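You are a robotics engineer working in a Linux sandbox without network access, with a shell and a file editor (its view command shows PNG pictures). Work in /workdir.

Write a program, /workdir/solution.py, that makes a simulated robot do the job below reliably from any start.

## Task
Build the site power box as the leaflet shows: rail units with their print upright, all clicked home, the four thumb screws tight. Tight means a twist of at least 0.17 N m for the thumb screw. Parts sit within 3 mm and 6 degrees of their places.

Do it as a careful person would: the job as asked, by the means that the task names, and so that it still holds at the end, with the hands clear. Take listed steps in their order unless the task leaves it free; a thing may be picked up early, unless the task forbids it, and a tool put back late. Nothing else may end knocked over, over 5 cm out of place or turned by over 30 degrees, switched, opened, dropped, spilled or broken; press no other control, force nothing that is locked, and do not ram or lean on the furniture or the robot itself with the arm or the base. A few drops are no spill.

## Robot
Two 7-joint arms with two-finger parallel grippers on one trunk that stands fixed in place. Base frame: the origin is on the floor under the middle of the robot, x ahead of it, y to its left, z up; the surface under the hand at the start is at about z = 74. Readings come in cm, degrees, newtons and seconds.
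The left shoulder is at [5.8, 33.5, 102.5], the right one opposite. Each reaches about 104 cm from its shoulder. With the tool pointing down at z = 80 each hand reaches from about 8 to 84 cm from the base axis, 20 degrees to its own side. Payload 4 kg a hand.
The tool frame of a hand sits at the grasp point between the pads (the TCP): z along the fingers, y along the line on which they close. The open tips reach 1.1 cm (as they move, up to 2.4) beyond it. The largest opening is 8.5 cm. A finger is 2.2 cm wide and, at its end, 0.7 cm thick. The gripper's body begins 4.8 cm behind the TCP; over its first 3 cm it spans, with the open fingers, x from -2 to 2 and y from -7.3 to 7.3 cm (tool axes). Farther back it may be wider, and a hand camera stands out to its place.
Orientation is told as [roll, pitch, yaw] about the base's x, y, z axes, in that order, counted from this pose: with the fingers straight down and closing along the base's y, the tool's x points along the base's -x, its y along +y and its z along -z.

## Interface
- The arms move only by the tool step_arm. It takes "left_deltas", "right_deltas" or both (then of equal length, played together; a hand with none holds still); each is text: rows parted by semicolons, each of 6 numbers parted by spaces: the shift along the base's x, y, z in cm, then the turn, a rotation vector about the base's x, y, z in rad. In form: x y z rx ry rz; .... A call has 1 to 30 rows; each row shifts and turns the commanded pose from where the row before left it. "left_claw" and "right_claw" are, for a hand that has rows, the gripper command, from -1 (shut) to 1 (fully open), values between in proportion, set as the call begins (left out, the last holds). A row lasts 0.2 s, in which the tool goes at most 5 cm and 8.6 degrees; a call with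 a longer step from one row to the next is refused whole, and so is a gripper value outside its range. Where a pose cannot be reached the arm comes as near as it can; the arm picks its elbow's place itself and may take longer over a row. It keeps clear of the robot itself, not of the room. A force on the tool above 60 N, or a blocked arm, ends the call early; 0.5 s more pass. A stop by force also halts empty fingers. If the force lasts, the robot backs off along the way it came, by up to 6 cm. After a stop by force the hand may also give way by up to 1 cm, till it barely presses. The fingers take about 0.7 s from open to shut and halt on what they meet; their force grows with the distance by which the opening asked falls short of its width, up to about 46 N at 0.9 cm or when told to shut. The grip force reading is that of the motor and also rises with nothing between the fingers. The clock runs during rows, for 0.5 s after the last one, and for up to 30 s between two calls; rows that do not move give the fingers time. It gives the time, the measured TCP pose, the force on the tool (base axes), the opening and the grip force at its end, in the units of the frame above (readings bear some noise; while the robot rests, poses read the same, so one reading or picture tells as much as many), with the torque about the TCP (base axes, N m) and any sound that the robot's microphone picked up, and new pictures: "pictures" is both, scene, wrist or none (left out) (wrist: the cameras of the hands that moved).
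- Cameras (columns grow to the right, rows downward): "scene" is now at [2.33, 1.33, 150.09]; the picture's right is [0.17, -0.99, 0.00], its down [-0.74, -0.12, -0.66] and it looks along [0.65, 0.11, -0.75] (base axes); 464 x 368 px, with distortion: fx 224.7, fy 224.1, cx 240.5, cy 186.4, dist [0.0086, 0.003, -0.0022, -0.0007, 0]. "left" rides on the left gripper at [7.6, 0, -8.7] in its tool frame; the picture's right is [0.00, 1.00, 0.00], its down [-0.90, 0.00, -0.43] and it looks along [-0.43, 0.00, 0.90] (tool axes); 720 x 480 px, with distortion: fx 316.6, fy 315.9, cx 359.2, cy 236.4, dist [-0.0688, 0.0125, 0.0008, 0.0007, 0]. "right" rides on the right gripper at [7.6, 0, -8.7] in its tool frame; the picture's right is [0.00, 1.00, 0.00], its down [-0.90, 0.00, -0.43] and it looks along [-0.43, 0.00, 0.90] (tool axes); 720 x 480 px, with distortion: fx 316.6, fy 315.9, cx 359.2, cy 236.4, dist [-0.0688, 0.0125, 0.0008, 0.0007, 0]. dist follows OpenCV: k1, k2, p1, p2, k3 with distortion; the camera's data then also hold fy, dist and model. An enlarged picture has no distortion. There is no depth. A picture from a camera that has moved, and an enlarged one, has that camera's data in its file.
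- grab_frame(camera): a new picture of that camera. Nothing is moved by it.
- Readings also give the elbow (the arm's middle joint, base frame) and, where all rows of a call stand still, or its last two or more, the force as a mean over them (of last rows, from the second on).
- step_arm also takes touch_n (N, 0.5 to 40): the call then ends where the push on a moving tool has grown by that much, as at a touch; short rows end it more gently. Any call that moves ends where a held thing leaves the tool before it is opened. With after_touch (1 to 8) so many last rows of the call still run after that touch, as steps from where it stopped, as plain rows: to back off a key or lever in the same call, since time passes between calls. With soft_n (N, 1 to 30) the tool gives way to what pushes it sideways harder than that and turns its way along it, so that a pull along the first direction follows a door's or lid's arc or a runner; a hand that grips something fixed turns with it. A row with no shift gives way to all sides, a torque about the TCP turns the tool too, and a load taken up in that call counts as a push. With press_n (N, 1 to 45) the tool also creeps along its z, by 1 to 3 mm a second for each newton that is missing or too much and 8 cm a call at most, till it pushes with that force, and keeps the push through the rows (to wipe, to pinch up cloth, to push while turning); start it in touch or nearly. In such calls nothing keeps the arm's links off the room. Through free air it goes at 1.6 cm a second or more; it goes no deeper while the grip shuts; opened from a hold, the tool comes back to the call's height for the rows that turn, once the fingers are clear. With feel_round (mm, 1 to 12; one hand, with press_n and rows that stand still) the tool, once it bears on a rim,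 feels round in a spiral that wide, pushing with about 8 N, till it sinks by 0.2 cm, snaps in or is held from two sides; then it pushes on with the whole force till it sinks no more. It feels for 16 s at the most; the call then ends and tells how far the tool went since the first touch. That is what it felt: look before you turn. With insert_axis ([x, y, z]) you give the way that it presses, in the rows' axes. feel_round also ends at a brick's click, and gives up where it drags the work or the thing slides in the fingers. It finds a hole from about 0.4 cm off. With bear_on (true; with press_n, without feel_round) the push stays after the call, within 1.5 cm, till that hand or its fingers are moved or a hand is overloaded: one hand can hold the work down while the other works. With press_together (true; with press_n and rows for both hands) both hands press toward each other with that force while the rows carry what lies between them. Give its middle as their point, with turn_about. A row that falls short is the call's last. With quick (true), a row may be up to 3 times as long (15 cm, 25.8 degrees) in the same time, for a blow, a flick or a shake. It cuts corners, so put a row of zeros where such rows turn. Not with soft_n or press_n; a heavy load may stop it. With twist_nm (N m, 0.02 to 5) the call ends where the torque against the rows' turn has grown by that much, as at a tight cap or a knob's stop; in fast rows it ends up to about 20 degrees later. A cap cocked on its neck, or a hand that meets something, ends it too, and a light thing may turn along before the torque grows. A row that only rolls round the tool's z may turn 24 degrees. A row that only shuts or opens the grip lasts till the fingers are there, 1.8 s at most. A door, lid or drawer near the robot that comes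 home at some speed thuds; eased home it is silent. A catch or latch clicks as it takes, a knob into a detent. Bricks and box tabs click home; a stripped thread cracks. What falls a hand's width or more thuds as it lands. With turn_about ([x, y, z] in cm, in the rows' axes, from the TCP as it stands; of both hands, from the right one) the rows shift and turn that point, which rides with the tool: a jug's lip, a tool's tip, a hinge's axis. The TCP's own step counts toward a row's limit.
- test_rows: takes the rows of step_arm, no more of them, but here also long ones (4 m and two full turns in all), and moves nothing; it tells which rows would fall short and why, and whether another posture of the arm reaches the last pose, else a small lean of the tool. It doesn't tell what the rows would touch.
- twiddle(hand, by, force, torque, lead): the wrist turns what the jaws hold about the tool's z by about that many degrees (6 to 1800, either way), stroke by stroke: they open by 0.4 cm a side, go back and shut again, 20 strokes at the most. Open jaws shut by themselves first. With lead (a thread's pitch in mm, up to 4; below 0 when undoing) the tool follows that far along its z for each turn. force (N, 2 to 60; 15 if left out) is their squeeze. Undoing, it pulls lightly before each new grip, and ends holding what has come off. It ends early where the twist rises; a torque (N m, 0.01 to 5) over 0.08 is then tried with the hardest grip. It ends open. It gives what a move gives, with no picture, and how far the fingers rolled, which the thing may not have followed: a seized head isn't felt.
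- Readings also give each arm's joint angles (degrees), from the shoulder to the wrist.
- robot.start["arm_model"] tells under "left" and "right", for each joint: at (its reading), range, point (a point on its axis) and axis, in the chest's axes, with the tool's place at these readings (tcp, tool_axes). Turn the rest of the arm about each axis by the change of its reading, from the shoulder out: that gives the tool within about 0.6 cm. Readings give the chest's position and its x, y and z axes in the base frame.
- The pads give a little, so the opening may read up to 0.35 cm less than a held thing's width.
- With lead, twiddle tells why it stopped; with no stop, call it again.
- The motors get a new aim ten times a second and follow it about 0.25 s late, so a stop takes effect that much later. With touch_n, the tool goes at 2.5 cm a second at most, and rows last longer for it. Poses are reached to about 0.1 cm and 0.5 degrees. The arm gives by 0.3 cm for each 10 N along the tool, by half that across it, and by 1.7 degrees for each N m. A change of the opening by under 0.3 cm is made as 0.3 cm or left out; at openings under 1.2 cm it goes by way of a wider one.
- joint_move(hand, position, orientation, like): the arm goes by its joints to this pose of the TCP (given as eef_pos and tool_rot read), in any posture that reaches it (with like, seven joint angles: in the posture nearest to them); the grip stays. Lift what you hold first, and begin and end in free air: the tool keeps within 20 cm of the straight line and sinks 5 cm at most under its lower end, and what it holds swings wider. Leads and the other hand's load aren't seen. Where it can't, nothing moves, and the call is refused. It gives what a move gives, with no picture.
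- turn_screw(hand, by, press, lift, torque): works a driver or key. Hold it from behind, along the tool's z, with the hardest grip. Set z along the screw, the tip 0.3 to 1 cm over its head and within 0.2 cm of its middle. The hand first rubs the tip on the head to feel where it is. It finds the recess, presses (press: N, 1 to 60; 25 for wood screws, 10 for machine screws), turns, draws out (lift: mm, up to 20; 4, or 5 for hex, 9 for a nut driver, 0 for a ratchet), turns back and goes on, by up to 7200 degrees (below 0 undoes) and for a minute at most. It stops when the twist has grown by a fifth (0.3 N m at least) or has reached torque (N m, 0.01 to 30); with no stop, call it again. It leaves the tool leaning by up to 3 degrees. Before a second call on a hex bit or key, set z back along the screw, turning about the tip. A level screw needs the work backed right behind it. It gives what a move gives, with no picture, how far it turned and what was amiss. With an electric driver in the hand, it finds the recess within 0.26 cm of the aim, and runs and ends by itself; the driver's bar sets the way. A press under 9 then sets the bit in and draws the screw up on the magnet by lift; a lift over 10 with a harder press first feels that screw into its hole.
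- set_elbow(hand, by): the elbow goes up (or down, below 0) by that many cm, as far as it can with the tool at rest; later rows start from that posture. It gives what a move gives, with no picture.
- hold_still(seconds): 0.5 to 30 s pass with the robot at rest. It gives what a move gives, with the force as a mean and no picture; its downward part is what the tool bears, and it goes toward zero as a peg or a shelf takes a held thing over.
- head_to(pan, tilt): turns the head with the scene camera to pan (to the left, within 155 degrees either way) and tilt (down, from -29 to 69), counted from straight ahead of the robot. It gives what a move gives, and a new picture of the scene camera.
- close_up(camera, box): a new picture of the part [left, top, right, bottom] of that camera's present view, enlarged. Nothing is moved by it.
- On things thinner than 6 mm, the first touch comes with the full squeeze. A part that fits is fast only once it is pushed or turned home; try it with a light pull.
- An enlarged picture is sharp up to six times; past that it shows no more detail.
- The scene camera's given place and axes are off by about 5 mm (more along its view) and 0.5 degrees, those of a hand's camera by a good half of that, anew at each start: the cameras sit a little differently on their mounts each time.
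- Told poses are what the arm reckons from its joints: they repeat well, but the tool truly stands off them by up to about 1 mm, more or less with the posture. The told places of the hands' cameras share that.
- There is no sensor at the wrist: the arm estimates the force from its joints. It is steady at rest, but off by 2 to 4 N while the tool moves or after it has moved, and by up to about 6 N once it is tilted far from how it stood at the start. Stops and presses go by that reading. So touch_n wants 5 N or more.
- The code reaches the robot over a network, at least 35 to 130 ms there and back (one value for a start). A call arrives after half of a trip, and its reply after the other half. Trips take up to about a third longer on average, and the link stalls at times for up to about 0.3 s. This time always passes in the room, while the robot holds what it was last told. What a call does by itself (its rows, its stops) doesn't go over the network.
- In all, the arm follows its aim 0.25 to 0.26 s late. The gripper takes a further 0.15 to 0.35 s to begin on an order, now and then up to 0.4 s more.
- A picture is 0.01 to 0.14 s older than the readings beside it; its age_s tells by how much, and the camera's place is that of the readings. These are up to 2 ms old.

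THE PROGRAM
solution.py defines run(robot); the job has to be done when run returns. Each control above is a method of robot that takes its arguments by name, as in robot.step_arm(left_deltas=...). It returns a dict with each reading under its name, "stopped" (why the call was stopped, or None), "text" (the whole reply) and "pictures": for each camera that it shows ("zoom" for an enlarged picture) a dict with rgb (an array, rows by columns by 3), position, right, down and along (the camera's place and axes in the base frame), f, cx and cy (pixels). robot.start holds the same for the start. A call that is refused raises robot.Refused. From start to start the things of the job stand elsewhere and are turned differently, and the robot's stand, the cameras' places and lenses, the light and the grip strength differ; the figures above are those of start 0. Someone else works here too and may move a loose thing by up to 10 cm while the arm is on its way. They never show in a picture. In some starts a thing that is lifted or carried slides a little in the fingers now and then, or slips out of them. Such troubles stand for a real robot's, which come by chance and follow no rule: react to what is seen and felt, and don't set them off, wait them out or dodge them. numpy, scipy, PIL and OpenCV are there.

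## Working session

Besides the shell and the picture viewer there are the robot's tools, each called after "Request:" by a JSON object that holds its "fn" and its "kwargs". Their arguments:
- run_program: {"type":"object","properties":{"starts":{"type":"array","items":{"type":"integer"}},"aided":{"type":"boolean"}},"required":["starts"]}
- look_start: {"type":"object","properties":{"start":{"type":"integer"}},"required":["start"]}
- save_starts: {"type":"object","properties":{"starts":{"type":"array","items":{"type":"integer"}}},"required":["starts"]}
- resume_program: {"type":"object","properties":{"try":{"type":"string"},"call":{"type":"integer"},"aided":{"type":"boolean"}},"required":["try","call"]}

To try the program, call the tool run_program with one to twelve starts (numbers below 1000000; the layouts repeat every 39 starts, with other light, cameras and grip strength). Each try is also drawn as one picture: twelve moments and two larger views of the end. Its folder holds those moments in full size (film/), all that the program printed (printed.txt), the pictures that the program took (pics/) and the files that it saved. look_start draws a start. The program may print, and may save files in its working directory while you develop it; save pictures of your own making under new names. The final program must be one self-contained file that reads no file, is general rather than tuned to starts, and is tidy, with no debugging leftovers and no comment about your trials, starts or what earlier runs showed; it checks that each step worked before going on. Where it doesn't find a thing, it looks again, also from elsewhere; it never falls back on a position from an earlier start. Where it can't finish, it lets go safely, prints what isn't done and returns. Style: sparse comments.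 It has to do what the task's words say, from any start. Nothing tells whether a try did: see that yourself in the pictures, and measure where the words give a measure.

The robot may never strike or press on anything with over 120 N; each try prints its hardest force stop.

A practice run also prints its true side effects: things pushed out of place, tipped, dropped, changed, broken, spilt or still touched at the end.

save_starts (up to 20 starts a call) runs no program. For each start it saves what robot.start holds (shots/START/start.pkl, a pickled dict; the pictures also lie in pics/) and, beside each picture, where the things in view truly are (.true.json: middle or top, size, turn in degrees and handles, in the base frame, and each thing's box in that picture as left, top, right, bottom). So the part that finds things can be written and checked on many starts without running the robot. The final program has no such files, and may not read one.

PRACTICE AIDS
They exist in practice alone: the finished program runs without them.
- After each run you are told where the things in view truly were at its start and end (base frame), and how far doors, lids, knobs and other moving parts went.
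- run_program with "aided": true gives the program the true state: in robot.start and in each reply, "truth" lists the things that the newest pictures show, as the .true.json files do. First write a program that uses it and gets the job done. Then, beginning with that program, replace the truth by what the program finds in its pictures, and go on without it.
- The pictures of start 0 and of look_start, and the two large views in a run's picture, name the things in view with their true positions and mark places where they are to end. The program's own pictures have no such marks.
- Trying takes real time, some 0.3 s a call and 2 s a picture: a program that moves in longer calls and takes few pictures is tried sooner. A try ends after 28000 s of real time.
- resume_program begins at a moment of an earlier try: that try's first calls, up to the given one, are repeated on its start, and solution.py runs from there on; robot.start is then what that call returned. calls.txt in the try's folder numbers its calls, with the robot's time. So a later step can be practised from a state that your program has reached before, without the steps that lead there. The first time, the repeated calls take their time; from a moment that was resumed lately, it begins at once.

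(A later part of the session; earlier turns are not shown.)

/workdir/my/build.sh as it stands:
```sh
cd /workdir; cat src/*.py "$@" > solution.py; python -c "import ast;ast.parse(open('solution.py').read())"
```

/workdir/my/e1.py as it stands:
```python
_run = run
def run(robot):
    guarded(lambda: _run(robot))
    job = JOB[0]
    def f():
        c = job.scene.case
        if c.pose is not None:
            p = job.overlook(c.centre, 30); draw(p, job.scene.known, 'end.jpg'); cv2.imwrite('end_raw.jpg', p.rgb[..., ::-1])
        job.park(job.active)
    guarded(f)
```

```bash
cd /workdir; cat src/20_sight.py
```

```text
# ---------------------------------------------------------------- seeing

def camera_pose(shot):
    u, _, v = np.linalg.svd(np.c_[shot["right"], shot["down"], shot["along"]])
    return pose(shot["position"], u @ v)


class Camera:
    """What has been learned about a hand's camera: its error on the mount and its colour balance."""

    def __init__(self):
        self.correction, self.gain = np.eye(4), np.ones(3, np.float32)

    def balance(self, pictures):
        pixels = np.vstack([p.rgb[::4, ::4].reshape(-1, 3) for p in pictures]) + 1.0
        hue = np.log(pixels[:, 1:] / pixels[:, :1])
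        chosen = (hue[:, 0] > 0.12) & (hue[:, 0] < 0.7) & (np.abs(hue[:, 0] - hue[:, 1] - 0.08) < 0.25) & (pixels[:, 1] > 60)
        for _ in range(3):
            chosen = (np.linalg.norm(hue - np.median(hue[chosen], 0), axis=1) < 0.12) & (pixels[:, 1] > 60)
        self.gain = (TABLE_TINT / np.median(pixels[chosen], 0)).astype(np.float32)


class Picture:
    def __init__(self, shot, camera, tool, gap, shadow=0.25):
        self.rgb, self.camera, self.told, self.shadow = np.asarray(shot["rgb"]), camera, camera_pose(shot), shadow
        self.focal, self.middle = shot["f"], np.array([shot["cx"], shot["cy"]])
        self.size = np.array(self.rgb.shape[1::-1])
        self.fingers = (finger_shape(round(gap, 1)), tool)

    @cached_property
    def colours(self):
        return opponent(np.where(self.rgb.min(-1, keepdims=True) > 245, 255, self.rgb * self.camera.gain).astype(np.float32))

    @property
    def pose(self):
        return self.told @ self.camera.correction

    @property
    def eye(self):
        return self.pose[:3, 3]

    def project(self, points):
        local = (points - self.eye) @ self.pose[:3, :3]
        return local[..., :2] / np.maximum(local[..., 2:], 1.0) * self.focal + self.middle

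    def shows(self, points, margin=6):
        pixels = self.project(points)
        return np.all((pixels > margin) & (pixels < self.size - margin), -1) & ((points - self.eye) @ self.pose[:3, 2] > 4)

    def rays(self, pixels):
        return np.c_[(pixels - self.middle) / self.focal, np.ones(len(pixels))] @ self.pose[:3, :3].T

    def on_level(self, pixels, z):
        rays = self.rays(pixels)
        return self.eye + rays * ((z - self.eye[2]) / np.minimum(rays[:, 2:], -0.05))

    def sample(self, pixels):
        pixels = np.float32(pixels)
        return cv2.remap(self.colours, pixels[..., 0], pixels[..., 1], cv2.INTER_LINEAR, borderMode=cv2.BORDER_REPLICATE)

    def suits(self, colour, material, normal, ray):
        """How well colours suit surfaces, allowing for the hand's shadow; glancing or downward faces may mirror anything."""
        mirroring = np.clip(np.maximum(0.45 - np.abs(np.sum(normal * unit(ray), -1)), -0.2 - normal[..., 2]) / 0.2, 0, 1) * (material > 0)
        plain = np.maximum(likeness(colour, material, normal[..., 2] > 0.75), self.shadow * likeness(colour, material, False))
        return np.maximum(plain, 0.3 * mirroring)

    def paint(self, image, shape, at, scale, offset=0.0, values=None):
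        """Draws a shape into a scaled image, low solids first."""
        solids = [apply(at, points) for points in shape.solids]
        for k in np.argsort([points[:, 2].max() for points in solids]):
            corners = cv2.convexHull(np.int32((((self.project(solids[k]) + 0.5) * scale - 0.5) - offset) * 8))
            cv2.fillConvexPoly(image, corners, int(shape.material[k] + 1 if values is None else values[k]), shift=3)


class Edges:
    """Points on the edges of a thing as a picture should show them, each with the nearby edges that it does show."""

    def __init__(self, thing, others, picture, reach):
        self.picture, eye, own = picture, picture.eye, thing.parts
        spacing = max(4 * np.linalg.norm(thing.centre - eye) / picture.focal, thing.kind.shape.radius / 45)
        found = [(at, *shape.outline(apply(inv(at), eye), spacing)) for shape, at in own]
        points = np.vstack([apply(at, p) for at, p, _ in found])
        along = np.vstack([d @ at[:3, :3].T for at, _, d in found])
        shown = picture.shows(points)
        points, along = points[shown], along[shown]
        across = unit(np.cross(along, points - eye))
        far = np.linalg.norm(points - eye, axis=1)
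        aside = across * (1.5 * far / picture.focal)[:, None]
        sides = cast(own + others + [picture.fingers], eye, np.vstack([points - aside, points + aside]))
        depth, material, normal, owner = [v.reshape(2, len(points), *v.shape[1:]) for v in sides]
        mine = (owner >= 0) & (owner < len(own))
        crease = mine.all(0) & (material[0] == material[1])
        keep = (mine.any(0) & (depth.max(0) > 1 - 0.15 / far) & (mine | (depth > 1 - 0.15 / far)).all(0)
                & np.where(crease, np.sum(normal[0] * normal[1], 1) < 0.6, material[0] != material[1]))
        keep &= ~(crease & (material[0] == BLACK))
        self.points, self.crease, self.count = points[keep], crease[keep], int(keep.sum())
        self.pixel = np.median(far) / picture.focal if self.count else 1.0
        if self.count:
            self.match(along[keep], across[keep], material[:, keep], normal[:, keep], mine[:, keep], reach)

    def match(self, along, across, material, facing, mine, reach):
        picture, pixels = self.picture, self.picture.project(self.points)
        tangent = unit(picture.project(self.points + 0.01 * along) - pixels)
        normal = tangent[:, ::-1] * (1, -1)
        normal *= np.sign(np.sum(normal * (picture.project(self.points + 0.01 * across) - pixels), 1))[:, None]
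        self.slope = np.stack([np.sum((picture.project(self.points + 0.001 * e) - pixels) * normal, 1) for e in np.eye(3)], 1) * 1000
        half = int(np.clip(reach / self.pixel, 3, 70)) + 5
        steps = np.arange(-half, half + 1)
        line = pixels[:, None] + steps[:, None] * normal[:, None]
        profile = np.mean([picture.sample(line + k * tangent[:, None]) for k in (-2.4, -1.2, 0, 1.2, 2.4)], 0)
        rise = np.linalg.norm(gaussian_filter1d(profile, 1.1, axis=1, order=1) * (1, 0.55, 1.3), axis=-1)
        colours, rays = gaussian_filter1d(profile, 0.8, axis=1), (self.points - picture.eye)[:, None]
        suits = [picture.suits(colours, m[:, None], n[:, None], rays) for m, n in zip(material, facing)]
        sides = []
        for k, shift in ((0, 1), (1, -1)):
            expected, opposite = [np.maximum(np.roll(suits[j], 2 * shift, 1), np.roll(suits[j], 4 * shift, 1)) for j in (k, 1 - k)]
            sides.append(np.where(mine[k][:, None], 0.1 + 0.9 * expected, np.maximum(expected, 0.6 - 0.5 * opposite)))
        weight = np.sqrt(sides[0] * sides[1]) ** 1.5 * np.clip((rise - 0.7) / (rise + 2), 0, 1)
        weight[(rise <= np.roll(rise, 1, 1)) | (rise < np.roll(rise, -1, 1)) | (np.abs(steps) > half - 4)] = 0
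        best = np.argsort(-weight, axis=1)[:, :5]
        before, peak, after = [np.take_along_axis(np.roll(rise, k, 1), best, 1) for k in (1, 0, -1)]
        self.offsets = steps[best] + np.clip(0.5 * (before - after) / np.minimum(before - 2 * peak + after, -1e-6), -0.5, 0.5)
        self.weights = np.take_along_axis(weight, best, 1) * np.where(self.crease, 0.3, 1)[:, None]

    def jacobian(self, frame):
        return np.c_[self.slope @ frame[:3, :3], np.cross(self.points - frame[:3, 3], self.slope) @ frame[:3, :3]]

    def pull(self, shift, blur):
        """For each point: where the picture wants it, and how firmly."""
        blur = max(blur / self.pixel, 0.7)
        shares = self.weights * np.exp(-((self.offsets - shift[:, None]) / blur) ** 2 / 2)
        total = shares.sum(1)
        firmness = total / (total + 0.15) / blur ** 2 / max(2.0, self.count / 60)
        return np.sum(shares * self.offsets, 1) / (total + 1e-9), firmness

    def support(self, slack=0.06):
        """The share of the outline that the picture bears out, and the number of points tried."""
        if not self.count or self.crease.all():
            return 0.0, 0
        near = self.weights * np.exp(-(self.offsets / max(slack / self.pixel, 1.3)) ** 2 / 2)
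        return float(np.mean(np.minimum(near.max(1)[~self.crease] / 0.3, 1))), int(np.sum(~self.crease))


ON_TABLE = np.r_[2, 2, 0.004, np.radians([0.03, 0.03, 15])]
ANYHOW = np.r_[0.8, 0.8, 0.8, np.radians([12, 12, 12])]
NUDGED = ON_TABLE * (0.25, 0.25, 1, 1, 1, 0.4)
IN_HAND = np.r_[0.12, 0.05, 0.1, np.radians([0.4, 0.8, 0.4])]
SLID = IN_HAND * (2, 1, 4, 1, 7, 1)
SLIDES = [pose((0, 0, out), turn("y", degrees)) for out in (0, 0.8) for degrees in (0, -12, 12, -25, 25, -40, 40)]
ROUGH, FINE = (0.6, 0.3, 0.14, 0.06, 0.03), (0.25, 0.1, 0.04, 0.02)


def fit(thing, pictures, others, spread=ON_TABLE, frame=None, blurs=ROUGH):
    """Moves a thing to where the pictures show its edges, as far as the spread about the frame allows."""
    start, state = thing.pose, np.zeros(6)
    frame = pose(thing.centre) if frame is None else frame
    for blur in blurs:
        views = [e for e in (Edges(thing, others, p, 2.5 * blur) for p in pictures) if e.count]
        jacobians, step = [e.jacobian(frame @ pose(state[:3])) for e in views], np.zeros(6)
        for sharpening in (1, 1, 0.8, 0.8, 0.6, 0.6):
            stiffness, force = np.diag(spread ** -2.0), -state / spread ** 2
            for e, j in zip(views, jacobians):
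                wanted, firmness = e.pull(j @ step, blur * sharpening)
                stiffness, force = stiffness + j.T @ (j * firmness[:, None]), force + j.T @ (firmness * wanted)
            step = np.linalg.solve(stiffness, force)
        state += step
        thing.pose = frame @ twist(state) @ inv(frame) @ start


def support(thing, pictures, others, slack=0.06):
    shares, counts = np.array([Edges(thing, others, p, 3 * slack).support(slack) for p in pictures]).T
    return shares @ counts / max(counts.sum(), 1), int(counts.sum())


def covering(thing, picture, count, border=0.0):
    """About count pixels over a thing's box in a picture, and the area that each stands for."""
    corners = picture.project(apply(thing.pose, thing.kind.shape.corners))
    low, high = corners.min(0) - border * np.ptp(corners, axis=0), corners.max(0) + border * np.ptp(corners, axis=0)
    step = np.sqrt(np.prod(high - low) / count)
    return grid(*[np.arange(a, b, step) for a, b in zip(low, high)]), (step * np.linalg.norm(thing.centre - picture.eye) / picture.focal) ** 2


def compare(thing, others, picture, pixels):
    """At each pixel: the material expected, how well the colour suits it, and whether the thing itself should show."""
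    rays = picture.rays(pixels)
    _, material, normal, owner = cast(thing.parts + others + [picture.fingers], picture.eye, picture.eye + 20 * rays)
    inside = np.all((pixels > 3) & (pixels < picture.size - 4), -1)
    suits = picture.suits(picture.sample(pixels[None])[0], material, normal, rays)
    return material, suits * inside, inside & (owner >= 0) & (owner < len(thing.parts))


def exposure(thing, picture, others):
    """The share of a thing that a picture should show."""
    if not picture.shows(apply(thing.pose, thing.kind.shape.corners), -100).any():
        return 0.0
    pixels, _ = covering(thing, picture, 300)
    whole = cast(thing.parts, picture.eye, picture.eye + 20 * picture.rays(pixels))[3] >= 0
    return compare(thing, others, picture, pixels)[2].sum() / max(whole.sum(), 1)


def judge(thing, pictures, others, slack=0.1):
    """How well outline and colours in the pictures bear out a thing's pose, from 0 to 1."""
    found = [compare(thing, others, p, covering(thing, p, 400)[0]) for p in pictures]
    suits = np.concatenate([np.minimum(suits[shown] / 0.4, 1) for _, suits, shown in found])
    return support(thing, pictures, others, slack)[0] * np.sqrt(suits.sum() / max(len(suits), 1))


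def refit(thing, pictures, others, near, far, frame=None, changes=(np.eye(4),)):
    """Fits within the near spread; if that is doubtful and a wider fit from a changed pose is clearly better, takes that."""
    def explained(candidate):
        return sum(np.minimum(compare(candidate, others, p, around)[1], 0.4).mean() for p, around in zip(pictures, pixels)) / 0.4

    start, frame = thing.pose, pose(thing.centre) if frame is None else frame
    fit(thing, pictures, others, near, frame, FINE)
    merit = judge(thing, pictures, others)
    if merit < 0.82:
        pixels = [covering(thing, p, 1500, 0.2)[0] for p in pictures]
        best = merit + 3 * explained(thing) + 0.15
        for change in changes:
            trial = thing.copy(frame @ change @ inv(frame) @ start)
            fit(trial, pictures, others, far, frame)
            found = judge(trial, pictures, others)
            if found > max(merit, 0.5) and (score := found + 3 * explained(trial)) > best:
                thing.pose, best, merit = trial.pose, score, found
    return merit


def orient(thing, pictures, others):
    """Turns a thing to the one of its lookalike poses whose lever, dot or holes show; tells whether one clearly does."""
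    if len(thing.kind.alike) <= len(thing.kind.same):
        return True
    twins = [thing.copy(thing.pose @ by) for by in thing.kind.alike]
    scores = np.zeros(len(twins))
    for picture in pictures:
        pixels, area = covering(thing, picture, 6000)
        materials, suits, _ = map(np.array, zip(*[compare(twin, others, picture, pixels) for twin in twins]))
        marks = np.isin(materials, thing.kind.marks).any(0) & (materials != materials[0]).any(0)
        scores += np.minimum(suits[:, marks] / 0.4, 1).sum(1) * area
    clear = bool(scores.max() - np.sort(scores)[-2] > 0.15)
    if clear:
        thing.pose = twins[scores.argmax()].pose
    return clear


def calibrate(pictures, things, others):
    """Finds the cameras' errors on their mounts from several views of things on the table."""
    cameras = list(dict.fromkeys(p.camera for p in pictures))
    mount_error, arm_error = np.r_[[0.35] * 3, [0.006] * 3], np.r_[[0.04] * 3, [0.0006] * 3]
    unknowns = cameras + pictures + things
    spread = np.concatenate([mount_error] * len(cameras) + [arm_error] * len(pictures) + [ON_TABLE] * len(things))
    starts = [c.correction for c in cameras] + [p.told for p in pictures] + [t.pose for t in things]
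    frames, state = {t: pose(t.centre) for t in things}, np.zeros(len(spread))
    for blur in (0.7, 0.45, 0.25, 0.12, 0.06, 0.03):
        views, step = [], np.zeros(len(spread))
        for picture, thing in itertools.product(pictures, things):
            if picture.shows(thing.centre, -100):
                e = Edges(thing, others + [part for t in things if t is not thing for part in t.parts], picture, 2.5 * blur)
                if e.count:
                    columns = np.concatenate([6 * unknowns.index(u) + np.arange(6) for u in (picture.camera, picture, thing)])
                    views.append((e, columns, np.c_[-np.tile(e.jacobian(picture.pose), 2), e.jacobian(frames[thing])]))
        for sharpening in (1, 1, 0.8, 0.6):
            stiffness, force = np.diag(spread ** -2.0), -state / spread ** 2
            for e, columns, j in views:
                wanted, firmness = e.pull(j @ step[columns], blur * sharpening)
                stiffness[np.ix_(columns, columns)] += j.T @ (j * firmness[:, None])
                force[columns] += j.T @ (firmness * wanted)
            step = np.linalg.solve(stiffness, force)
        state += step
        for unknown, start, six in zip(unknowns, starts, state.reshape(-1, 6)):
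            if unknown in cameras:
                unknown.correction = start @ twist(six)
            elif unknown in pictures:
                unknown.told = start @ twist(six)
            else:
                unknown.pose = unknown.kind.settled(frames[unknown] @ twist(six) @ inv(frames[unknown]) @ start)


class Search:
    """Matches a kind's outline and colours against the parts of a picture that nothing known explains."""

    def __init__(self, kind, picture, known, table):
        self.kind, self.picture, shape = kind, picture, kind.shape
        self.cell = max(0.16, shape.radius / 32)
        self.scale = min(1.0, (picture.eye[2] - TABLE_Z) / picture.focal / self.cell)
        colours = cv2.resize(picture.colours, None, fx=self.scale, fy=self.scale, interpolation=cv2.INTER_AREA)
        taken = np.zeros(colours.shape[:2], np.uint8)
        for other, at in known + [picture.fingers]:
            if picture.shows(apply(at, other.corners), -300).any():
                layer = np.zeros_like(taken)
                picture.paint(layer, other, at, self.scale)
                taken |= layer
        pixels = grid(np.arange(taken.shape[0]), np.arange(taken.shape[1]))[:, ::-1]
        self.places = picture.on_level((pixels + 0.5) / self.scale - 0.5, TABLE_Z + min(shape.centre[2], 2)).reshape(*taken.shape, 3)
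        self.free = free = (taken == 0) & np.all(np.abs(self.places[..., :2] - table) < TABLE_HALF - 0.3, -1)
        self.bare = bare = likeness(colours, 0, False)
        self.materials = list(dict.fromkeys([kind.colour, *shape.material[~shape.hollow]]))
        suits = [np.maximum(likeness(colours, m), 0.6 * likeness(colours, m, False)) for m in self.materials]
        suits = [s ** 4 / (s ** 3 + bare ** 3 + 1e-9) for s in suits]
        self.gains = [np.float32((1.25 * s - 0.25 - 0.7 * bare * (1 - s)) * free) for s in suits]
        self.own = np.float32(suits[0] * free)

    def spots(self, count=4):
        """Likely middles, as (amount of the kind's colour, cell)."""
        size = max(self.kind.shape.radius * 0.35, 0.6) / self.cell
        amount = cv2.GaussianBlur(self.own, (0, 0), size, borderType=cv2.BORDER_CONSTANT)
        rows, columns = np.nonzero((amount >= cv2.dilate(amount, np.ones((int(size) * 2 + 1,) * 2))) & (amount > 0.04))
        return sorted(((amount[r, c], (r, c)) for r, c in zip(rows, columns)), reverse=True)[:count]

    def best(self, cell):
        """The best pose near a cell for each way of lying, as (score, pose)."""
        picture, shape, results = self.picture, self.kind.shape, []
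        room = int(shape.radius * 0.75 / self.cell) + 3
        ring = np.ones((2 * int(0.6 / self.cell + 1) + 1,) * 2, np.uint8)
        for rest in self.kind.rests[self.kind is SCREW:]:
            turns = spaced(0, 360, min(15, 50 / shape.radius + 1))[:-1]
            level = apply(rest, shape.centre)[2]
            middle = picture.on_level((np.array([cell[::-1]]) + 0.5) / self.scale - 0.5, level)[0]
            poses = pose(middle * (1, 1, 0), turn("z", turns)) @ rest
            pixels = (picture.project(apply(poses, shape.corners)).reshape(-1, 2) + 0.5) * self.scale - 0.5
            low = np.maximum(pixels.min(0), -200).astype(int) - len(ring)
            width, height = np.minimum(pixels.max(0), np.add(self.own.shape[::-1], 200)).astype(int) + len(ring) - low
            shift = np.float32([[1, 0, room - low[0]], [0, 1, room - low[1]]])
            windows = [cv2.warpAffine(g, shift, (width + 2 * room, height + 2 * room)) for g in self.gains + [self.own]]
            trials = []
            for at in poses:
                labels = np.zeros((height, width), np.uint8)
                picture.paint(labels, shape, at, self.scale, low)
                body = np.uint8(labels > 0)
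                masks = [labels == m + 1 for m in self.materials] + [-0.7 * (cv2.dilate(body, ring) - body)]
                scores = sum(cv2.matchTemplate(w, np.float32(m), cv2.TM_CCORR) for w, m in zip(windows, masks))
                _, score, _, place = cv2.minMaxLoc(scores)
                there = picture.on_level(picture.project(middle)[None] + np.subtract(place, room) / self.scale, level)[0]
                trials.append((score * self.cell ** 2, pose(there - middle) @ at))
            results.append(max(trials, key=lambda trial: trial[0]))
        return results


class Evidence:
    """For each pixel of some pictures: how much better a kind's materials explain it than the things known."""
    STEP = 4

    def __init__(self, kind, pictures, known, table):
        self.kind, self.pictures, self.maps = kind, pictures, []
        for picture in pictures:
            size = picture.size // self.STEP
            colours = cv2.resize(picture.colours[:size[1] * self.STEP, :size[0] * self.STEP], tuple(size), interpolation=cv2.INTER_AREA)
            rays = picture.rays((grid(np.arange(size[1]), np.arange(size[0]))[:, ::-1] + 0.5) * self.STEP - 0.5)
            chunks = [cast(known + [picture.fingers], picture.eye, picture.eye + 20 * part) for part in np.array_split(rays, 8)]
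            depth, material, normal, owner = [np.concatenate(v).reshape(*size[::-1], *v[0].shape[1:]) for v in zip(*chunks)]
            rays = rays.reshape(normal.shape)
            beyond = (owner < 0) & np.any(np.abs((picture.eye + 20 * depth[..., None] * rays)[..., :2] - table) > TABLE_HALF - 0.4, -1)
            brightest = np.full(len(MATERIALS), 255.0)
            for m in np.unique(material[material != BLACK]):
                brightest[m] = 1.1 * np.percentile(colours[material == m, 0], 75)
            usual = 0
            for shift in ((0, 0), (0, 1), (0, -1), (1, 0), (-1, 0)):
                m, n = np.roll(material, shift, (0, 1)), np.roll(normal, shift, (0, 1))
                glare = np.maximum(colours[..., 0] / brightest[m] - 1, 0) / 0.12
                usual = np.maximum(usual, picture.suits(colours, m, n, rays) * np.exp(-glare ** 2 / 2))
            usual = np.maximum(usual, beyond * likeness(colours, MATERIALS.index("steel"), False))
            gains = np.zeros((len(MATERIALS), *size[::-1]), np.float32)
            for m in set(kind.shape.material) - {-1}:
                gains[m] = np.log((np.maximum(likeness(colours, m), 0.6 * likeness(colours, m, False)) + 0.1) / (usual + 0.1))
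            self.maps.append((gains, np.float32(20 * depth)))

    def lookup(self, picture, points, depth):
        """The cells of points in a picture, and whether nothing known hides them there."""
        local = apply(np.float32(inv(picture.pose)), points).astype(np.float32)
        cells = (local[..., :2] / np.maximum(local[..., 2:], 1) * picture.focal + picture.middle + 0.5) / self.STEP
        columns, rows = [np.clip(cells[..., k], 0, depth.shape[1 - k] - 1).astype(int) for k in (0, 1)]
        return rows, columns, (np.abs(cells[..., 0] - columns) < 1) & (np.abs(cells[..., 1] - rows) < 1) & (local[..., 2] < depth[rows, columns] + 0.6)

    def scores(self, poses, count=250):
        points, material, normal = self.kind.shape.surface(count)
        placed, total = apply(poses, points), 0
        for picture, (gains, depth) in zip(self.pictures, self.maps):
            rows, columns, shown = self.lookup(picture, placed, depth)
            facing = unit(apply(inv(poses), picture.eye[None])[:, 0] - self.kind.shape.centre) @ normal.T
            total += np.mean(gains[material, rows, columns] * shown * np.maximum(facing, 0), 1)
        return total

    def spots(self, around, relief, count):
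        """The places near a point at which most of the kind's colour goes unexplained, as (amount, place)."""
        amounts, shape = 0, self.kind.shape
        places = around + grid(spaced(-24, 24, 0.6), spaced(-24, 24, 0.6), [0])
        places[:, 2] = relief.under(places, 0) + min(shape.centre[2], 2)
        for picture, (gains, depth) in zip(self.pictures, self.maps):
            size = 0.4 * shape.radius * picture.focal / self.STEP / np.linalg.norm(places.mean(0) - picture.eye)
            rows, columns, shown = self.lookup(picture, places, depth)
            amounts += np.sqrt(cv2.GaussianBlur(np.maximum(gains[self.kind.colour], 0), (0, 0), size)[rows, columns] * shown)
        amounts *= np.exp(-(np.linalg.norm((places - around)[:, :2], axis=1) / 32) ** 2)
        for _ in range(count):
            yield amounts.max() / len(self.pictures), (best := places[amounts.argmax()])
            amounts *= np.linalg.norm(places - best, axis=1) > 1.3 * shape.radius

    def poses(self, spot, relief):
        """Likely poses near a spot, as (score, pose): some with any turn, and one for each side that may be down."""
        sides = np.concatenate([turn("x", (0, 90, 180, 270)), turn("y", (90, 270))])
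        found = self.breed(spot, relief, Rotation.random(3000, 0).as_matrix(), np.ones(3), 40, 4)
        return found + [best for side in sides for best in self.breed(spot, relief, turn("z", np.arange(0, 360, 0.7)) @ side, (0.2, 0.2, 1), 8, 1)]

    def breed(self, spot, relief, turns, freedom, width, count):
        """Improves poses that rest on the relief by random changes, keeping unlike ones."""
        shape, random = self.kind.shape, np.random.default_rng(0)
        middles = spot + 0.25 * shape.radius * random.normal(size=(len(turns), 3))
        points = apply(pose(middles - turns @ shape.centre, turns), shape.surface(250)[0])
        middles[:, 2] += np.percentile(relief.under(points, 0) - points[..., 2], 97, axis=1)
        for spread in (0.3, 0.25, 0.2, 0.15, 0.1, 0.07, 0.05, 0):
            poses = pose(middles - turns @ shape.centre, turns)
            points = apply(poses, shape.surface(250)[0])
            sunk = relief.under(points, 0) - points[..., 2]
            scores = self.scores(poses) - 2 * np.clip(sunk - 0.3, 0, 1).mean(1) - 0.1 * np.maximum(-0.3 - sunk.max(1), 0)
            kept, open_ = [], np.ones(len(poses), bool)
            while len(kept) < (width if spread else count) and open_.any():
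                kept.append(k := np.flatnonzero(open_)[scores[open_].argmax()])
                open_ &= (np.linalg.norm(middles - middles[k], axis=1) > (spread or 0.3) * shape.radius) | (angle(turns, turns[k]) > (100 * spread or 25))
            parents = np.r_[kept, np.repeat(kept, np.linspace(40, 10, len(kept)).astype(int))]
            steps = spread * random.normal(size=(2, len(parents), 3)) * (np.arange(len(parents)) >= len(kept))[:, None]
            turns, middles = spin(steps[0] * freedom) @ turns[parents], middles[parents] + 0.4 * shape.radius * steps[1]
        return list(zip(scores[kept], poses[kept]))
```

```bash
cd /workdir; export OMP_NUM_THREADS=1 OPENBLAS_NUM_THREADS=1; mkdir -p /tmp/src0; (nohup python my/g3.py $(seq 1 2 37) > /tmp/ga.txt 2>&1 &) ; (nohup python my/g3.py $(seq 0 2 38) > /tmp/gb.txt 2>&1 &); sleep 5; bash my/build.sh my/dbg.py my/e1.py; cat my/sum.py
```

```text
"""compact log summary: python my/sum.py RUN [from_call]"""
import sys,re
for run in sys.argv[1].split(','):
    first=int(sys.argv[2]) if len(sys.argv)>2 else 0
    n=0; out=''; print('###',run)
    for l in open(f'/workdir/runs/{run}/log.txt'):
        l=l.rstrip(); m=re.match(r'#(\d+)',l)
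        if m: n=int(m[1])
        if n<first: continue
        if l.startswith('TAKE'):
            k=re.match(r'TAKE (.*) (left|right) cost (\S+) w(\S+) tilt (\S+)',l); out+='\n%d %s %s w%s %s%s'%(n,k[1][:5],k[2][0],k[4],k[5],'A'*('astray' in l)+'S'*('seat' in l))
        elif l.startswith('  hold'): out+=' h'+l[7:11]
        elif l.startswith('  proud'): out+=' p'+l[8:]
        elif l.startswith('FAILED'): out+=' !%d %s'%(n,l[7:60])
        elif l.startswith('SURVEY'): out+=l[:l.index(']')+1]
        elif l.startswith('NOTE'): out+=' '+l[5:]
        elif m:
            if 'heard' in l: out+=' '+re.search(r'heard: (\w+)',l)[1]
            if 'twist_nm' in l: out+=' T'+(re.search(r'STOP +(\d+)',l)[1] if 'STOP' in l else '-')
            elif 'STOP' in l and ': touch' not in l: out+=' STOP@%d %s'%(n,l[l.index('STOP')+5:][:70])
            if ' joint ' in l: out+=' J'
    print(out)
```

Request:
{"fn": "run_program", "kwargs": {"starts": [56,57,58,60,61,62,63,64], "aided": true}}

```text
start 56: the program ran to its end; ended at 1207 s after 578 calls; force stops 0; side effects: none; picture: runs/023_start56/film.png
truly, at the start (base frame, cm): power box case middle [65.0, 0.0, 76.7], turned -90.0 degrees; copper busbar middle [44.5, 1.5, 75.4], turned -100.0 degrees; cable gland middle [62.6, 19.0, 75.7], turned 83.0 degrees; power box cover middle [82.1, 35.7, 76.2], turned -9.0 degrees; main switch middle [71.7, -22.3, 77.4], turned -94.0 degrees; earth leakage trip middle [72.0, -28.0, 77.4], turned -90.0 degrees; surge arrester middle [66.7, -36.0, 74.9], turned -7.0 degrees; supply lamp middle [81.8, -27.5, 74.9], turned -11.0 degrees; circuit breaker middle [45.8, -51.4, 74.9], turned -65.0 degrees; circuit breaker middle [46.0, -28.0, 74.9], turned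 37.0 degrees; circuit breaker middle [77.9, -42.7, 74.9], turned -134.0 degrees; neutral block middle [64.0, -51.5, 74.9], turned 18.0 degrees; earth block middle [60.8, -20.7, 74.9], turned -59.0 degrees; yellow site outlet middle [49.1, -15.0, 76.6], turned -60.0 degrees; blue site outlet middle [54.9, -46.7, 76.6], turned -96.0 degrees; blue site outlet middle [45.6, -40.0, 76.6], turned -176.0 degrees
truly, at the end (base frame, cm): power box case middle [65.0, 0.1, 76.7], turned -90.0 degrees; copper busbar middle [64.3, 0.1, 76.0], turned -90.0 degrees; cable gland middle [65.1, 14.4, 77.7], turned 90.0 degrees; power box cover middle [65.1, 0.1, 81.0], turned -90.0 degrees; main switch middle [69.2, 9.8, 78.0], turned -90.0 degrees; earth leakage trip middle [69.2, 5.8, 78.0], turned -90.0 degrees; surge arrester middle [69.2, 2.7, 77.6], turned -90.0 degrees; supply lamp middle [69.2, 0.5, 77.6], turned -90.0 degrees; circuit breaker middle [69.2, -3.9, 78.0], turned -90.0 degrees; circuit breaker middle [69.2, -6.1, 78.0], turned -90.0 degrees; circuit breaker middle [69.2, -1.7, 78.0], turned -90.0 degrees; neutral block middle [69.2, -8.3, 77.6], turned -90.0 degrees; earth block middle [69.2, -10.5, 77.6], turned -90.0 degrees; yellow site outlet middle [59.6, 7.7, 78.5], turned -90.0 degrees; blue site outlet middle [59.6, -7.5, 78.5], turned -90.0 degrees; blue site outlet middle [59.6, 0.1, 78.5], turned -90.0 degrees
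Stopped, as no way to take the thumb screw.
Not done: thumb screw not tight, thumb screw not tight, thumb screw not tight, window not fitted
calls 575 cpu 358 real 1892
calls 578 cpu 358 real 1898

start 57: the program ran to its end; ended at 1507 s after 666 calls; force stops 0; side effects: none; picture: runs/023_start57/film.png
truly, at the start (base frame, cm): power box case middle [60.0, 5.0, 76.7], turned -90.0 degrees; copper busbar middle [41.2, -3.1, 75.4], turned 111.0 degrees; cable gland middle [36.6, 20.9, 75.7], turned 124.0 degrees; power box cover middle [73.7, 44.8, 76.2], turned 109.0 degrees; main switch middle [75.0, 0.4, 75.8], turned 18.0 degrees; earth leakage trip middle [66.8, -27.2, 75.8], turned 164.0 degrees; surge arrester middle [54.3, -20.7, 74.9], turned 85.0 degrees; supply lamp middle [64.6, -43.0, 74.9], turned -104.0 degrees; circuit breaker middle [54.8, -12.9, 77.4], turned -102.0 degrees; circuit breaker middle [72.0, -39.1, 74.9], turned -79.0 degrees; circuit breaker middle [51.8, -26.7, 74.9], turned 119.0 degrees; neutral block middle [80.3, -25.5, 74.9], turned 133.0 degrees; earth block middle [52.2, -39.3, 74.9], turned -109.0 degrees; yellow site outlet middle [65.8, -15.9, 76.6], turned -128.0 degrees; blue site outlet middle [38.1, -23.4, 76.6], turned 0.0 degrees; blue site outlet middle [38.8, -36.1, 76.6], turned -138.0 degrees
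truly, at the end (base frame, cm): power box case middle [60.2, 5.1, 76.7], turned -90.0 degrees; copper busbar middle [59.5, 5.2, 76.0], turned -90.0 degrees; cable gland middle [60.2, 19.5, 77.7], turned 91.0 degrees; power box cover middle [60.2, 5.2, 81.0], turned -90.0 degrees; main switch middle [64.4, 14.9, 78.0], turned -90.0 degrees; earth leakage trip middle [64.4, 10.9, 78.0], turned -90.0 degrees; surge arrester middle [64.4, 7.8, 77.6], turned -90.0 degrees; supply lamp middle [64.4, 5.6, 77.6], turned -90.0 degrees; circuit breaker middle [64.4, 3.4, 78.0], turned -90.0 degrees; circuit breaker middle [64.4, -1.0, 78.0], turned -90.0 degrees; circuit breaker middle [64.4, 1.2, 78.0], turned -90.0 degrees; neutral block middle [64.4, -3.2, 77.6], turned -90.0 degrees; earth block middle [64.4, -5.4, 77.6], turned -90.0 degrees; yellow site outlet middle [54.8, 12.7, 78.5], turned -90.0 degrees; blue site outlet middle [54.8, -2.5, 78.5], turned -90.0 degrees; blue site outlet middle [54.8, 5.1, 78.5], turned -90.0 degrees
Stopped, as no way to take the thumb screw.
Not done: thumb screw not tight, window not fitted
calls 663 cpu 280 real 2386
calls 666 cpu 280 real 2392

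start 58: the program ran to its end; ended at 1825 s after 899 calls; force stops 0; side effects: none; picture: runs/023_start58/film.png
truly, at the start (base frame, cm): power box case middle [53.0, 6.0, 76.7], turned -95.0 degrees; copper busbar middle [39.9, 6.9, 75.4], turned -85.0 degrees; cable gland middle [37.1, 21.2, 75.7], turned -2.0 degrees; power box cover middle [60.1, 39.5, 76.2], turned -7.0 degrees; main switch middle [33.3, -9.7, 75.8], turned 137.0 degrees; earth leakage trip middle [56.7, -46.7, 75.8], turned -62.0 degrees; surge arrester middle [31.9, -43.3, 74.9], turned -130.0 degrees; supply lamp middle [43.2, -25.9, 74.9], turned -17.0 degrees; circuit breaker middle [49.0, -13.5, 77.4], turned -105.0 degrees; circuit breaker middle [51.3, -19.7, 74.9], turned 144.0 degrees; circuit breaker middle [42.7, -43.2, 74.9], turned -28.0 degrees; neutral block middle [69.9, -32.2, 74.9], turned -159.0 degrees; earth block middle [57.8, -33.9, 74.9], turned -76.0 degrees; yellow site outlet middle [61.0, -20.3, 76.6], turned 13.0 degrees; blue site outlet middle [33.3, -22.9, 76.6], turned -178.0 degrees; blue site outlet middle [41.7, -34.5, 76.7], turned -73.0 degrees
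truly, at the end (base frame, cm): power box case middle [53.1, 6.0, 76.7], turned -95.0 degrees; copper busbar middle [52.4, 6.2, 76.0], turned 85.0 degrees; cable gland middle [54.3, 20.3, 77.7], turned -95.0 degrees; power box cover middle [53.1, 6.0, 81.0], turned -95.0 degrees; main switch middle [58.1, 15.4, 78.0], turned -95.0 degrees; earth leakage trip middle [57.7, 11.4, 78.0], turned -95.0 degrees; surge arrester middle [57.5, 8.3, 77.6], turned -95.0 degrees; supply lamp middle [57.3, 6.1, 77.6], turned -95.0 degrees; circuit breaker middle [57.1, 3.9, 78.0], turned -95.0 degrees; circuit breaker middle [56.9, 1.7, 78.0], turned -95.0 degrees; circuit breaker middle [56.8, -0.5, 78.0], turned -95.0 degrees; neutral block middle [56.6, -2.7, 77.6], turned -94.0 degrees; earth block middle [56.4, -4.9, 77.6], turned -95.0 degrees; yellow site outlet middle [48.3, 14.1, 78.5], turned -95.0 degrees; blue site outlet middle [47.7, 6.5, 78.5], turned -95.0 degrees; blue site outlet middle [47.1, -1.1, 78.5], turned -94.0 degrees
Stopped, as the thumb screw is not to be seen.
Not done: thumb screw not tight, window not fitted
calls 892 cpu 365 real 2737
calls 895 cpu 365 real 2743

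start 60: the program ran to its end; ended at 116 s after 41 calls; force stops 0; side effects: none; picture: runs/023_start60/film.png
truly, at the start (base frame, cm): power box case middle [58.5, -6.4, 76.7], turned 88.0 degrees; copper busbar middle [30.4, -19.7, 75.4], turned -77.0 degrees; cable gland middle [43.3, 2.0, 75.7], turned 0.0 degrees; power box cover middle [53.5, 28.8, 76.2], turned -98.0 degrees; main switch middle [55.0, -25.5, 77.4], turned -92.0 degrees; earth leakage trip middle [54.3, -33.3, 75.8], turned -83.0 degrees; surge arrester middle [49.8, -41.8, 74.9], turned 159.0 degrees; supply lamp middle [48.4, -54.8, 74.9], turned -5.0 degrees; circuit breaker middle [65.2, -30.2, 74.9], turned 35.0 degrees; circuit breaker middle [42.2, -34.6, 74.9], turned 42.0 degrees; circuit breaker middle [59.1, -53.9, 74.9], turned 121.0 degrees; neutral block middle [74.8, -36.5, 74.9], turned 97.0 degrees; earth block middle [30.9, -57.3, 74.9], turned 15.0 degrees; yellow site outlet middle [31.0, -4.5, 76.6], turned -79.0 degrees; blue site outlet middle [31.3, -39.3, 76.6], turned 18.0 degrees; blue site outlet middle [39.6, -54.6, 76.6], turned 47.0 degrees
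truly, at the end (base frame, cm): power box case middle [58.5, -6.4, 76.7], turned 88.0 degrees; copper busbar middle [30.4, -19.7, 75.4], turned -77.0 degrees; cable gland middle [43.3, 2.0, 75.7], turned 0.0 degrees; power box cover middle [53.5, 28.8, 76.2], turned -98.0 degrees; main switch middle [55.0, -25.5, 77.4], turned -92.0 degrees; earth leakage trip middle [54.3, -33.3, 75.8], turned -83.0 degrees; surge arrester middle [49.8, -41.8, 74.9], turned 159.0 degrees; supply lamp middle [48.4, -54.8, 74.9], turned -5.0 degrees; circuit breaker middle [65.2, -30.2, 74.9], turned 35.0 degrees; circuit breaker middle [42.2, -34.6, 74.9], turned 42.0 degrees; circuit breaker middle [59.1, -53.9, 74.9], turned 121.0 degrees; neutral block middle [74.8, -36.5, 74.9], turned 97.0 degrees; earth block middle [30.9, -57.3, 74.9], turned 15.0 degrees; yellow site outlet middle [31.0, -4.5, 76.6], turned -79.0 degrees; blue site outlet middle [31.3, -39.3, 76.6], turned 18.0 degrees; blue site outlet middle [39.6, -54.6, 76.6], turned 47.0 degrees
Stopped, as no way to take the cable gland.
Not done: cable gland not fitted, busbar not fitted, main switch not fitted, earth leakage trip not fitted, surge arrester not fitted, supply lamp not fitted, circuit breaker not fitted, circuit breaker not fitted, circuit breaker not fitted, neutral block not fitted, earth block not fitted, yellow outlet not fitted, blue outlet not fitted, blue outlet not fitted, cover not fitted, thumb screw not tight, thumb screw not tight, thumb screw not tight, thumb screw not tight, window not fitted
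calls 38 cpu 110 real 461
calls 41 cpu 111 real 467

start 61: the program ran to its end; ended at 1701 s after 770 calls; force stops 0; side effects: none; picture: runs/023_start61/film.png
truly, at the start (base frame, cm): power box case middle [53.4, -1.1, 76.7], turned -86.0 degrees; copper busbar middle [35.6, -6.5, 75.4], turned -90.0 degrees; cable gland middle [34.4, -25.0, 75.7], turned -48.0 degrees; power box cover middle [65.8, 33.3, 76.2], turned -95.0 degrees; main switch middle [69.2, -22.8, 77.4], turned -85.0 degrees; earth leakage trip middle [71.6, -56.4, 75.8], turned 72.0 degrees; surge arrester middle [74.3, -35.7, 74.9], turned 11.0 degrees; supply lamp middle [66.7, -40.0, 74.9], turned -123.0 degrees; circuit breaker middle [55.3, -22.1, 77.4], turned -99.0 degrees; circuit breaker middle [70.3, -13.3, 74.9], turned 128.0 degrees; circuit breaker middle [53.0, -36.9, 74.9], turned -59.0 degrees; neutral block middle [34.8, -34.6, 74.9], turned -87.0 degrees; earth block middle [48.8, -55.6, 74.9], turned 163.0 degrees; yellow site outlet middle [42.8, -26.6, 76.6], turned 96.0 degrees; blue site outlet middle [37.2, -51.1, 76.6], turned 23.0 degrees; blue site outlet middle [41.1, -42.1, 76.6], turned 8.0 degrees
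truly, at the end (base frame, cm): power box case middle [53.6, -1.1, 76.7], turned -86.0 degrees; copper busbar middle [52.9, -1.1, 76.0], turned 94.0 degrees; cable gland middle [52.8, 13.2, 77.7], turned 94.0 degrees; power box cover middle [53.7, -1.1, 81.0], turned -86.0 degrees; main switch middle [57.2, 8.9, 78.0], turned -86.0 degrees; earth leakage trip middle [57.5, 4.9, 78.0], turned -87.0 degrees; surge arrester middle [57.7, 1.8, 77.6], turned -86.0 degrees; supply lamp middle [57.8, -0.4, 77.6], turned -86.0 degrees; circuit breaker middle [58.0, -2.6, 78.0], turned -86.0 degrees; circuit breaker middle [58.2, -7.0, 78.0], turned -86.0 degrees; circuit breaker middle [58.1, -4.8, 78.0], turned -86.0 degrees; neutral block middle [58.4, -9.2, 77.6], turned -87.0 degrees; earth block middle [58.5, -11.4, 77.6], turned -86.0 degrees; yellow site outlet middle [47.8, 6.2, 78.5], turned -86.0 degrees; blue site outlet middle [48.7, -9.0, 78.5], turned -86.0 degrees; blue site outlet middle [48.3, -1.4, 78.5], turned -86.0 degrees
The power box is built.
calls 766 cpu 264 real 2678
calls 769 cpu 264 real 2683

start 62: the program ran to its end; ended at 1623 s after 706 calls; force stops 0; side effects: none; picture: runs/023_start62/film.png
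truly, at the start (base frame, cm): power box case middle [69.0, 12.3, 76.7], turned -78.0 degrees; copper busbar middle [42.3, 9.0, 75.4], turned 94.0 degrees; cable gland middle [42.1, -4.8, 75.7], turned 112.0 degrees; power box cover middle [76.6, 54.6, 76.2], turned -80.0 degrees; main switch middle [69.7, -39.6, 75.8], turned 63.0 degrees; earth leakage trip middle [57.8, -39.1, 75.8], turned -136.0 degrees; surge arrester middle [81.0, -21.7, 77.0], turned -90.0 degrees; supply lamp middle [86.6, -31.5, 74.9], turned -162.0 degrees; circuit breaker middle [58.4, -26.1, 74.9], turned -86.0 degrees; circuit breaker middle [46.0, -37.9, 74.9], turned -164.0 degrees; circuit breaker middle [56.3, -10.7, 74.9], turned 177.0 degrees; neutral block middle [76.7, -12.3, 74.9], turned -161.0 degrees; earth block middle [67.8, -28.6, 77.0], turned -15.0 degrees; yellow site outlet middle [48.3, -16.7, 76.6], turned -59.0 degrees; blue site outlet middle [66.0, -13.0, 76.6], turned 97.0 degrees; blue site outlet middle [48.0, -27.5, 76.6], turned -94.0 degrees
truly, at the end (base frame, cm): power box case middle [68.9, 12.3, 76.7], turned -78.0 degrees; copper busbar middle [68.2, 12.2, 76.0], turned -78.0 degrees; cable gland middle [65.9, 26.3, 77.7], turned 102.0 degrees; power box cover middle [68.9, 12.3, 81.0], turned -78.0 degrees; main switch middle [71.0, 22.7, 78.0], turned -78.0 degrees; earth leakage trip middle [71.8, 18.8, 78.0], turned -78.0 degrees; surge arrester middle [72.5, 15.8, 77.6], turned -78.0 degrees; supply lamp middle [72.9, 13.6, 77.6], turned -78.0 degrees; circuit breaker middle [73.4, 11.5, 78.0], turned -78.0 degrees; circuit breaker middle [73.9, 9.3, 78.0], turned -78.0 degrees; circuit breaker middle [74.4, 7.2, 78.0], turned -78.0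 degrees; neutral block middle [74.8, 5.0, 77.6], turned -78.0 degrees; earth block middle [75.3, 2.9, 77.6], turned -78.0 degrees; yellow site outlet middle [62.0, 18.6, 78.5], turned -77.0 degrees; blue site outlet middle [63.7, 11.2, 78.5], turned -77.0 degrees; blue site outlet middle [65.3, 3.8, 78.5], turned -78.0 degrees
Stopped, as no way to take the thumb screw.
Not done: thumb screw not tight, window not fitted
calls 703 cpu 268 real 2405
calls 706 cpu 269 real 2411

start 63: the program ran to its end; ended at 1600 s after 758 calls; force stops 0; side effects: none; picture: runs/023_start63/film.png
truly, at the start (base frame, cm): power box case middle [55.0, 0.0, 76.7], turned -90.0 degrees; copper busbar middle [35.2, 0.4, 75.4], turned -89.0 degrees; cable gland middle [39.9, 8.4, 75.7], turned 138.0 degrees; power box cover middle [58.5, 30.9, 76.2], turned -90.0 degrees; main switch middle [53.6, -49.2, 75.8], turned -88.0 degrees; earth leakage trip middle [63.3, -26.1, 75.8], turned -171.0 degrees; surge arrester middle [68.5, -37.1, 74.9], turned 110.0 degrees; supply lamp middle [52.2, -22.2, 74.9], turned -77.0 degrees; circuit breaker middle [53.8, -32.6, 74.9], turned 13.0 degrees; circuit breaker middle [32.4, -38.1, 74.9], turned 3.0 degrees; circuit breaker middle [69.8, -10.6, 74.9], turned 2.0 degrees; neutral block middle [65.7, -50.2, 74.9], turned -155.0 degrees; earth block middle [45.8, -42.6, 74.9], turned -1.0 degrees; yellow site outlet middle [39.1, -14.4, 76.6], turned 41.0 degrees; blue site outlet middle [41.4, -27.6, 76.6], turned 53.0 degrees; blue site outlet middle [36.4, -50.2, 76.6], turned -118.0 degrees
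truly, at the end (base frame, cm): power box case middle [55.2, 0.0, 76.7], turned -90.0 degrees; cable gland middle [55.2, 14.3, 77.7], turned 90.0 degrees; power box cover middle [55.2, 0.0, 81.0], turned -90.0 degrees; main switch middle [59.4, 9.7, 78.0], turned -90.0 degrees; earth leakage trip middle [59.4, 5.7, 78.0], turned -90.0 degrees; surge arrester middle [59.4, 2.6, 77.6], turned -90.0 degrees; supply lamp middle [59.4, 0.4, 77.6], turned -90.0 degrees; circuit breaker middle [59.4, -1.8, 78.0], turned -90.0 degrees; circuit breaker middle [59.4, -4.0, 78.0], turned -90.0 degrees; circuit breaker middle [59.4, -6.2, 78.0], turned -90.0 degrees; neutral block middle [59.4, -8.4, 77.6], turned -90.0 degrees; earth block middle [59.4, -10.6, 77.6], turned -90.0 degrees; yellow site outlet middle [49.8, 7.6, 78.5], turned -90.0 degrees; blue site outlet middle [49.8, 0.0, 78.5], turned -90.0 degrees; blue site outlet middle [49.8, -7.6, 78.5], turned -90.0 degrees; breaker window middle [59.4, 0.0, 81.0], turned 90.0 degrees
The power box is built.
calls 755 cpu 281 real 2652
calls 758 cpu 282 real 2658

start 64: the program ran to its end; ended at 314 s after 140 calls; force stops 0; side effects: none; picture: runs/023_start64/film.png
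truly, at the start (base frame, cm): power box case middle [55.0, 5.0, 76.7], turned -90.0 degrees; copper busbar middle [36.1, 5.3, 75.4], turned -98.0 degrees; cable gland middle [48.0, 24.4, 75.7], turned -110.0 degrees; power box cover middle [54.3, 48.2, 76.2], turned 89.0 degrees; main switch middle [71.4, -13.9, 75.8], turned 61.0 degrees; earth leakage trip middle [73.1, -26.0, 75.8], turned -106.0 degrees; surge arrester middle [54.8, -48.9, 74.9], turned 173.0 degrees; supply lamp middle [54.7, -16.2, 74.9], turned -164.0 degrees; circuit breaker middle [75.6, -39.8, 74.9], turned -16.0 degrees; circuit breaker middle [35.7, -43.7, 74.9], turned -166.0 degrees; circuit breaker middle [36.9, -16.6, 74.9], turned 70.0 degrees; neutral block middle [32.6, -30.0, 74.9], turned -169.0 degrees; earth block middle [50.2, -34.1, 74.9], turned 179.0 degrees; yellow site outlet middle [45.4, -44.0, 76.6], turned -79.0 degrees; blue site outlet middle [47.0, -23.8, 76.6], turned -100.0 degrees; blue site outlet middle [61.6, -29.5, 76.6], turned 178.0 degrees
truly, at the end (base frame, cm): power box case middle [55.1, 5.0, 76.7], turned -90.0 degrees; copper busbar middle [54.3, 5.0, 76.0], turned 90.0 degrees; cable gland middle [55.1, 19.3, 77.7], turned -90.0 degrees; power box cover middle [54.3, 48.2, 76.2], turned 89.0 degrees; main switch middle [59.3, 14.7, 78.0], turned -90.0 degrees; earth leakage trip middle [59.3, 10.7, 78.0], turned -90.0 degrees; surge arrester middle [54.8, -48.9, 74.9], turned 173.0 degrees; supply lamp middle [54.7, -16.2, 74.9], turned -164.0 degrees; circuit breaker middle [75.6, -39.8, 74.9], turned -16.0 degrees; circuit breaker middle [35.7, -43.7, 74.9], turned -166.0 degrees; circuit breaker middle [36.9, -16.6, 74.9], turned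 70.0 degrees; neutral block middle [32.6, -30.0, 74.9], turned -169.0 degrees; earth block middle [50.2, -34.1, 74.9], turned 179.0 degrees; yellow site outlet middle [45.4, -44.0, 76.6], turned -79.0 degrees; blue site outlet middle [47.0, -23.8, 76.6], turned -100.0 degrees; blue site outlet middle [61.6, -29.5, 76.6], turned 178.0 degrees
Stopped, as the right arm finds no way.
Not done: surge arrester not fitted, supply lamp not fitted, circuit breaker not fitted, circuit breaker not fitted, circuit breaker not fitted, neutral block not fitted, earth block not fitted, yellow outlet not fitted, blue outlet not fitted, blue outlet not fitted, cover not fitted, thumb screw not tight, thumb screw not tight, thumb screw not tight, thumb screw not tight, window not fitted
calls 137 cpu 130 real 694
calls 140 cpu 131 real 700
```

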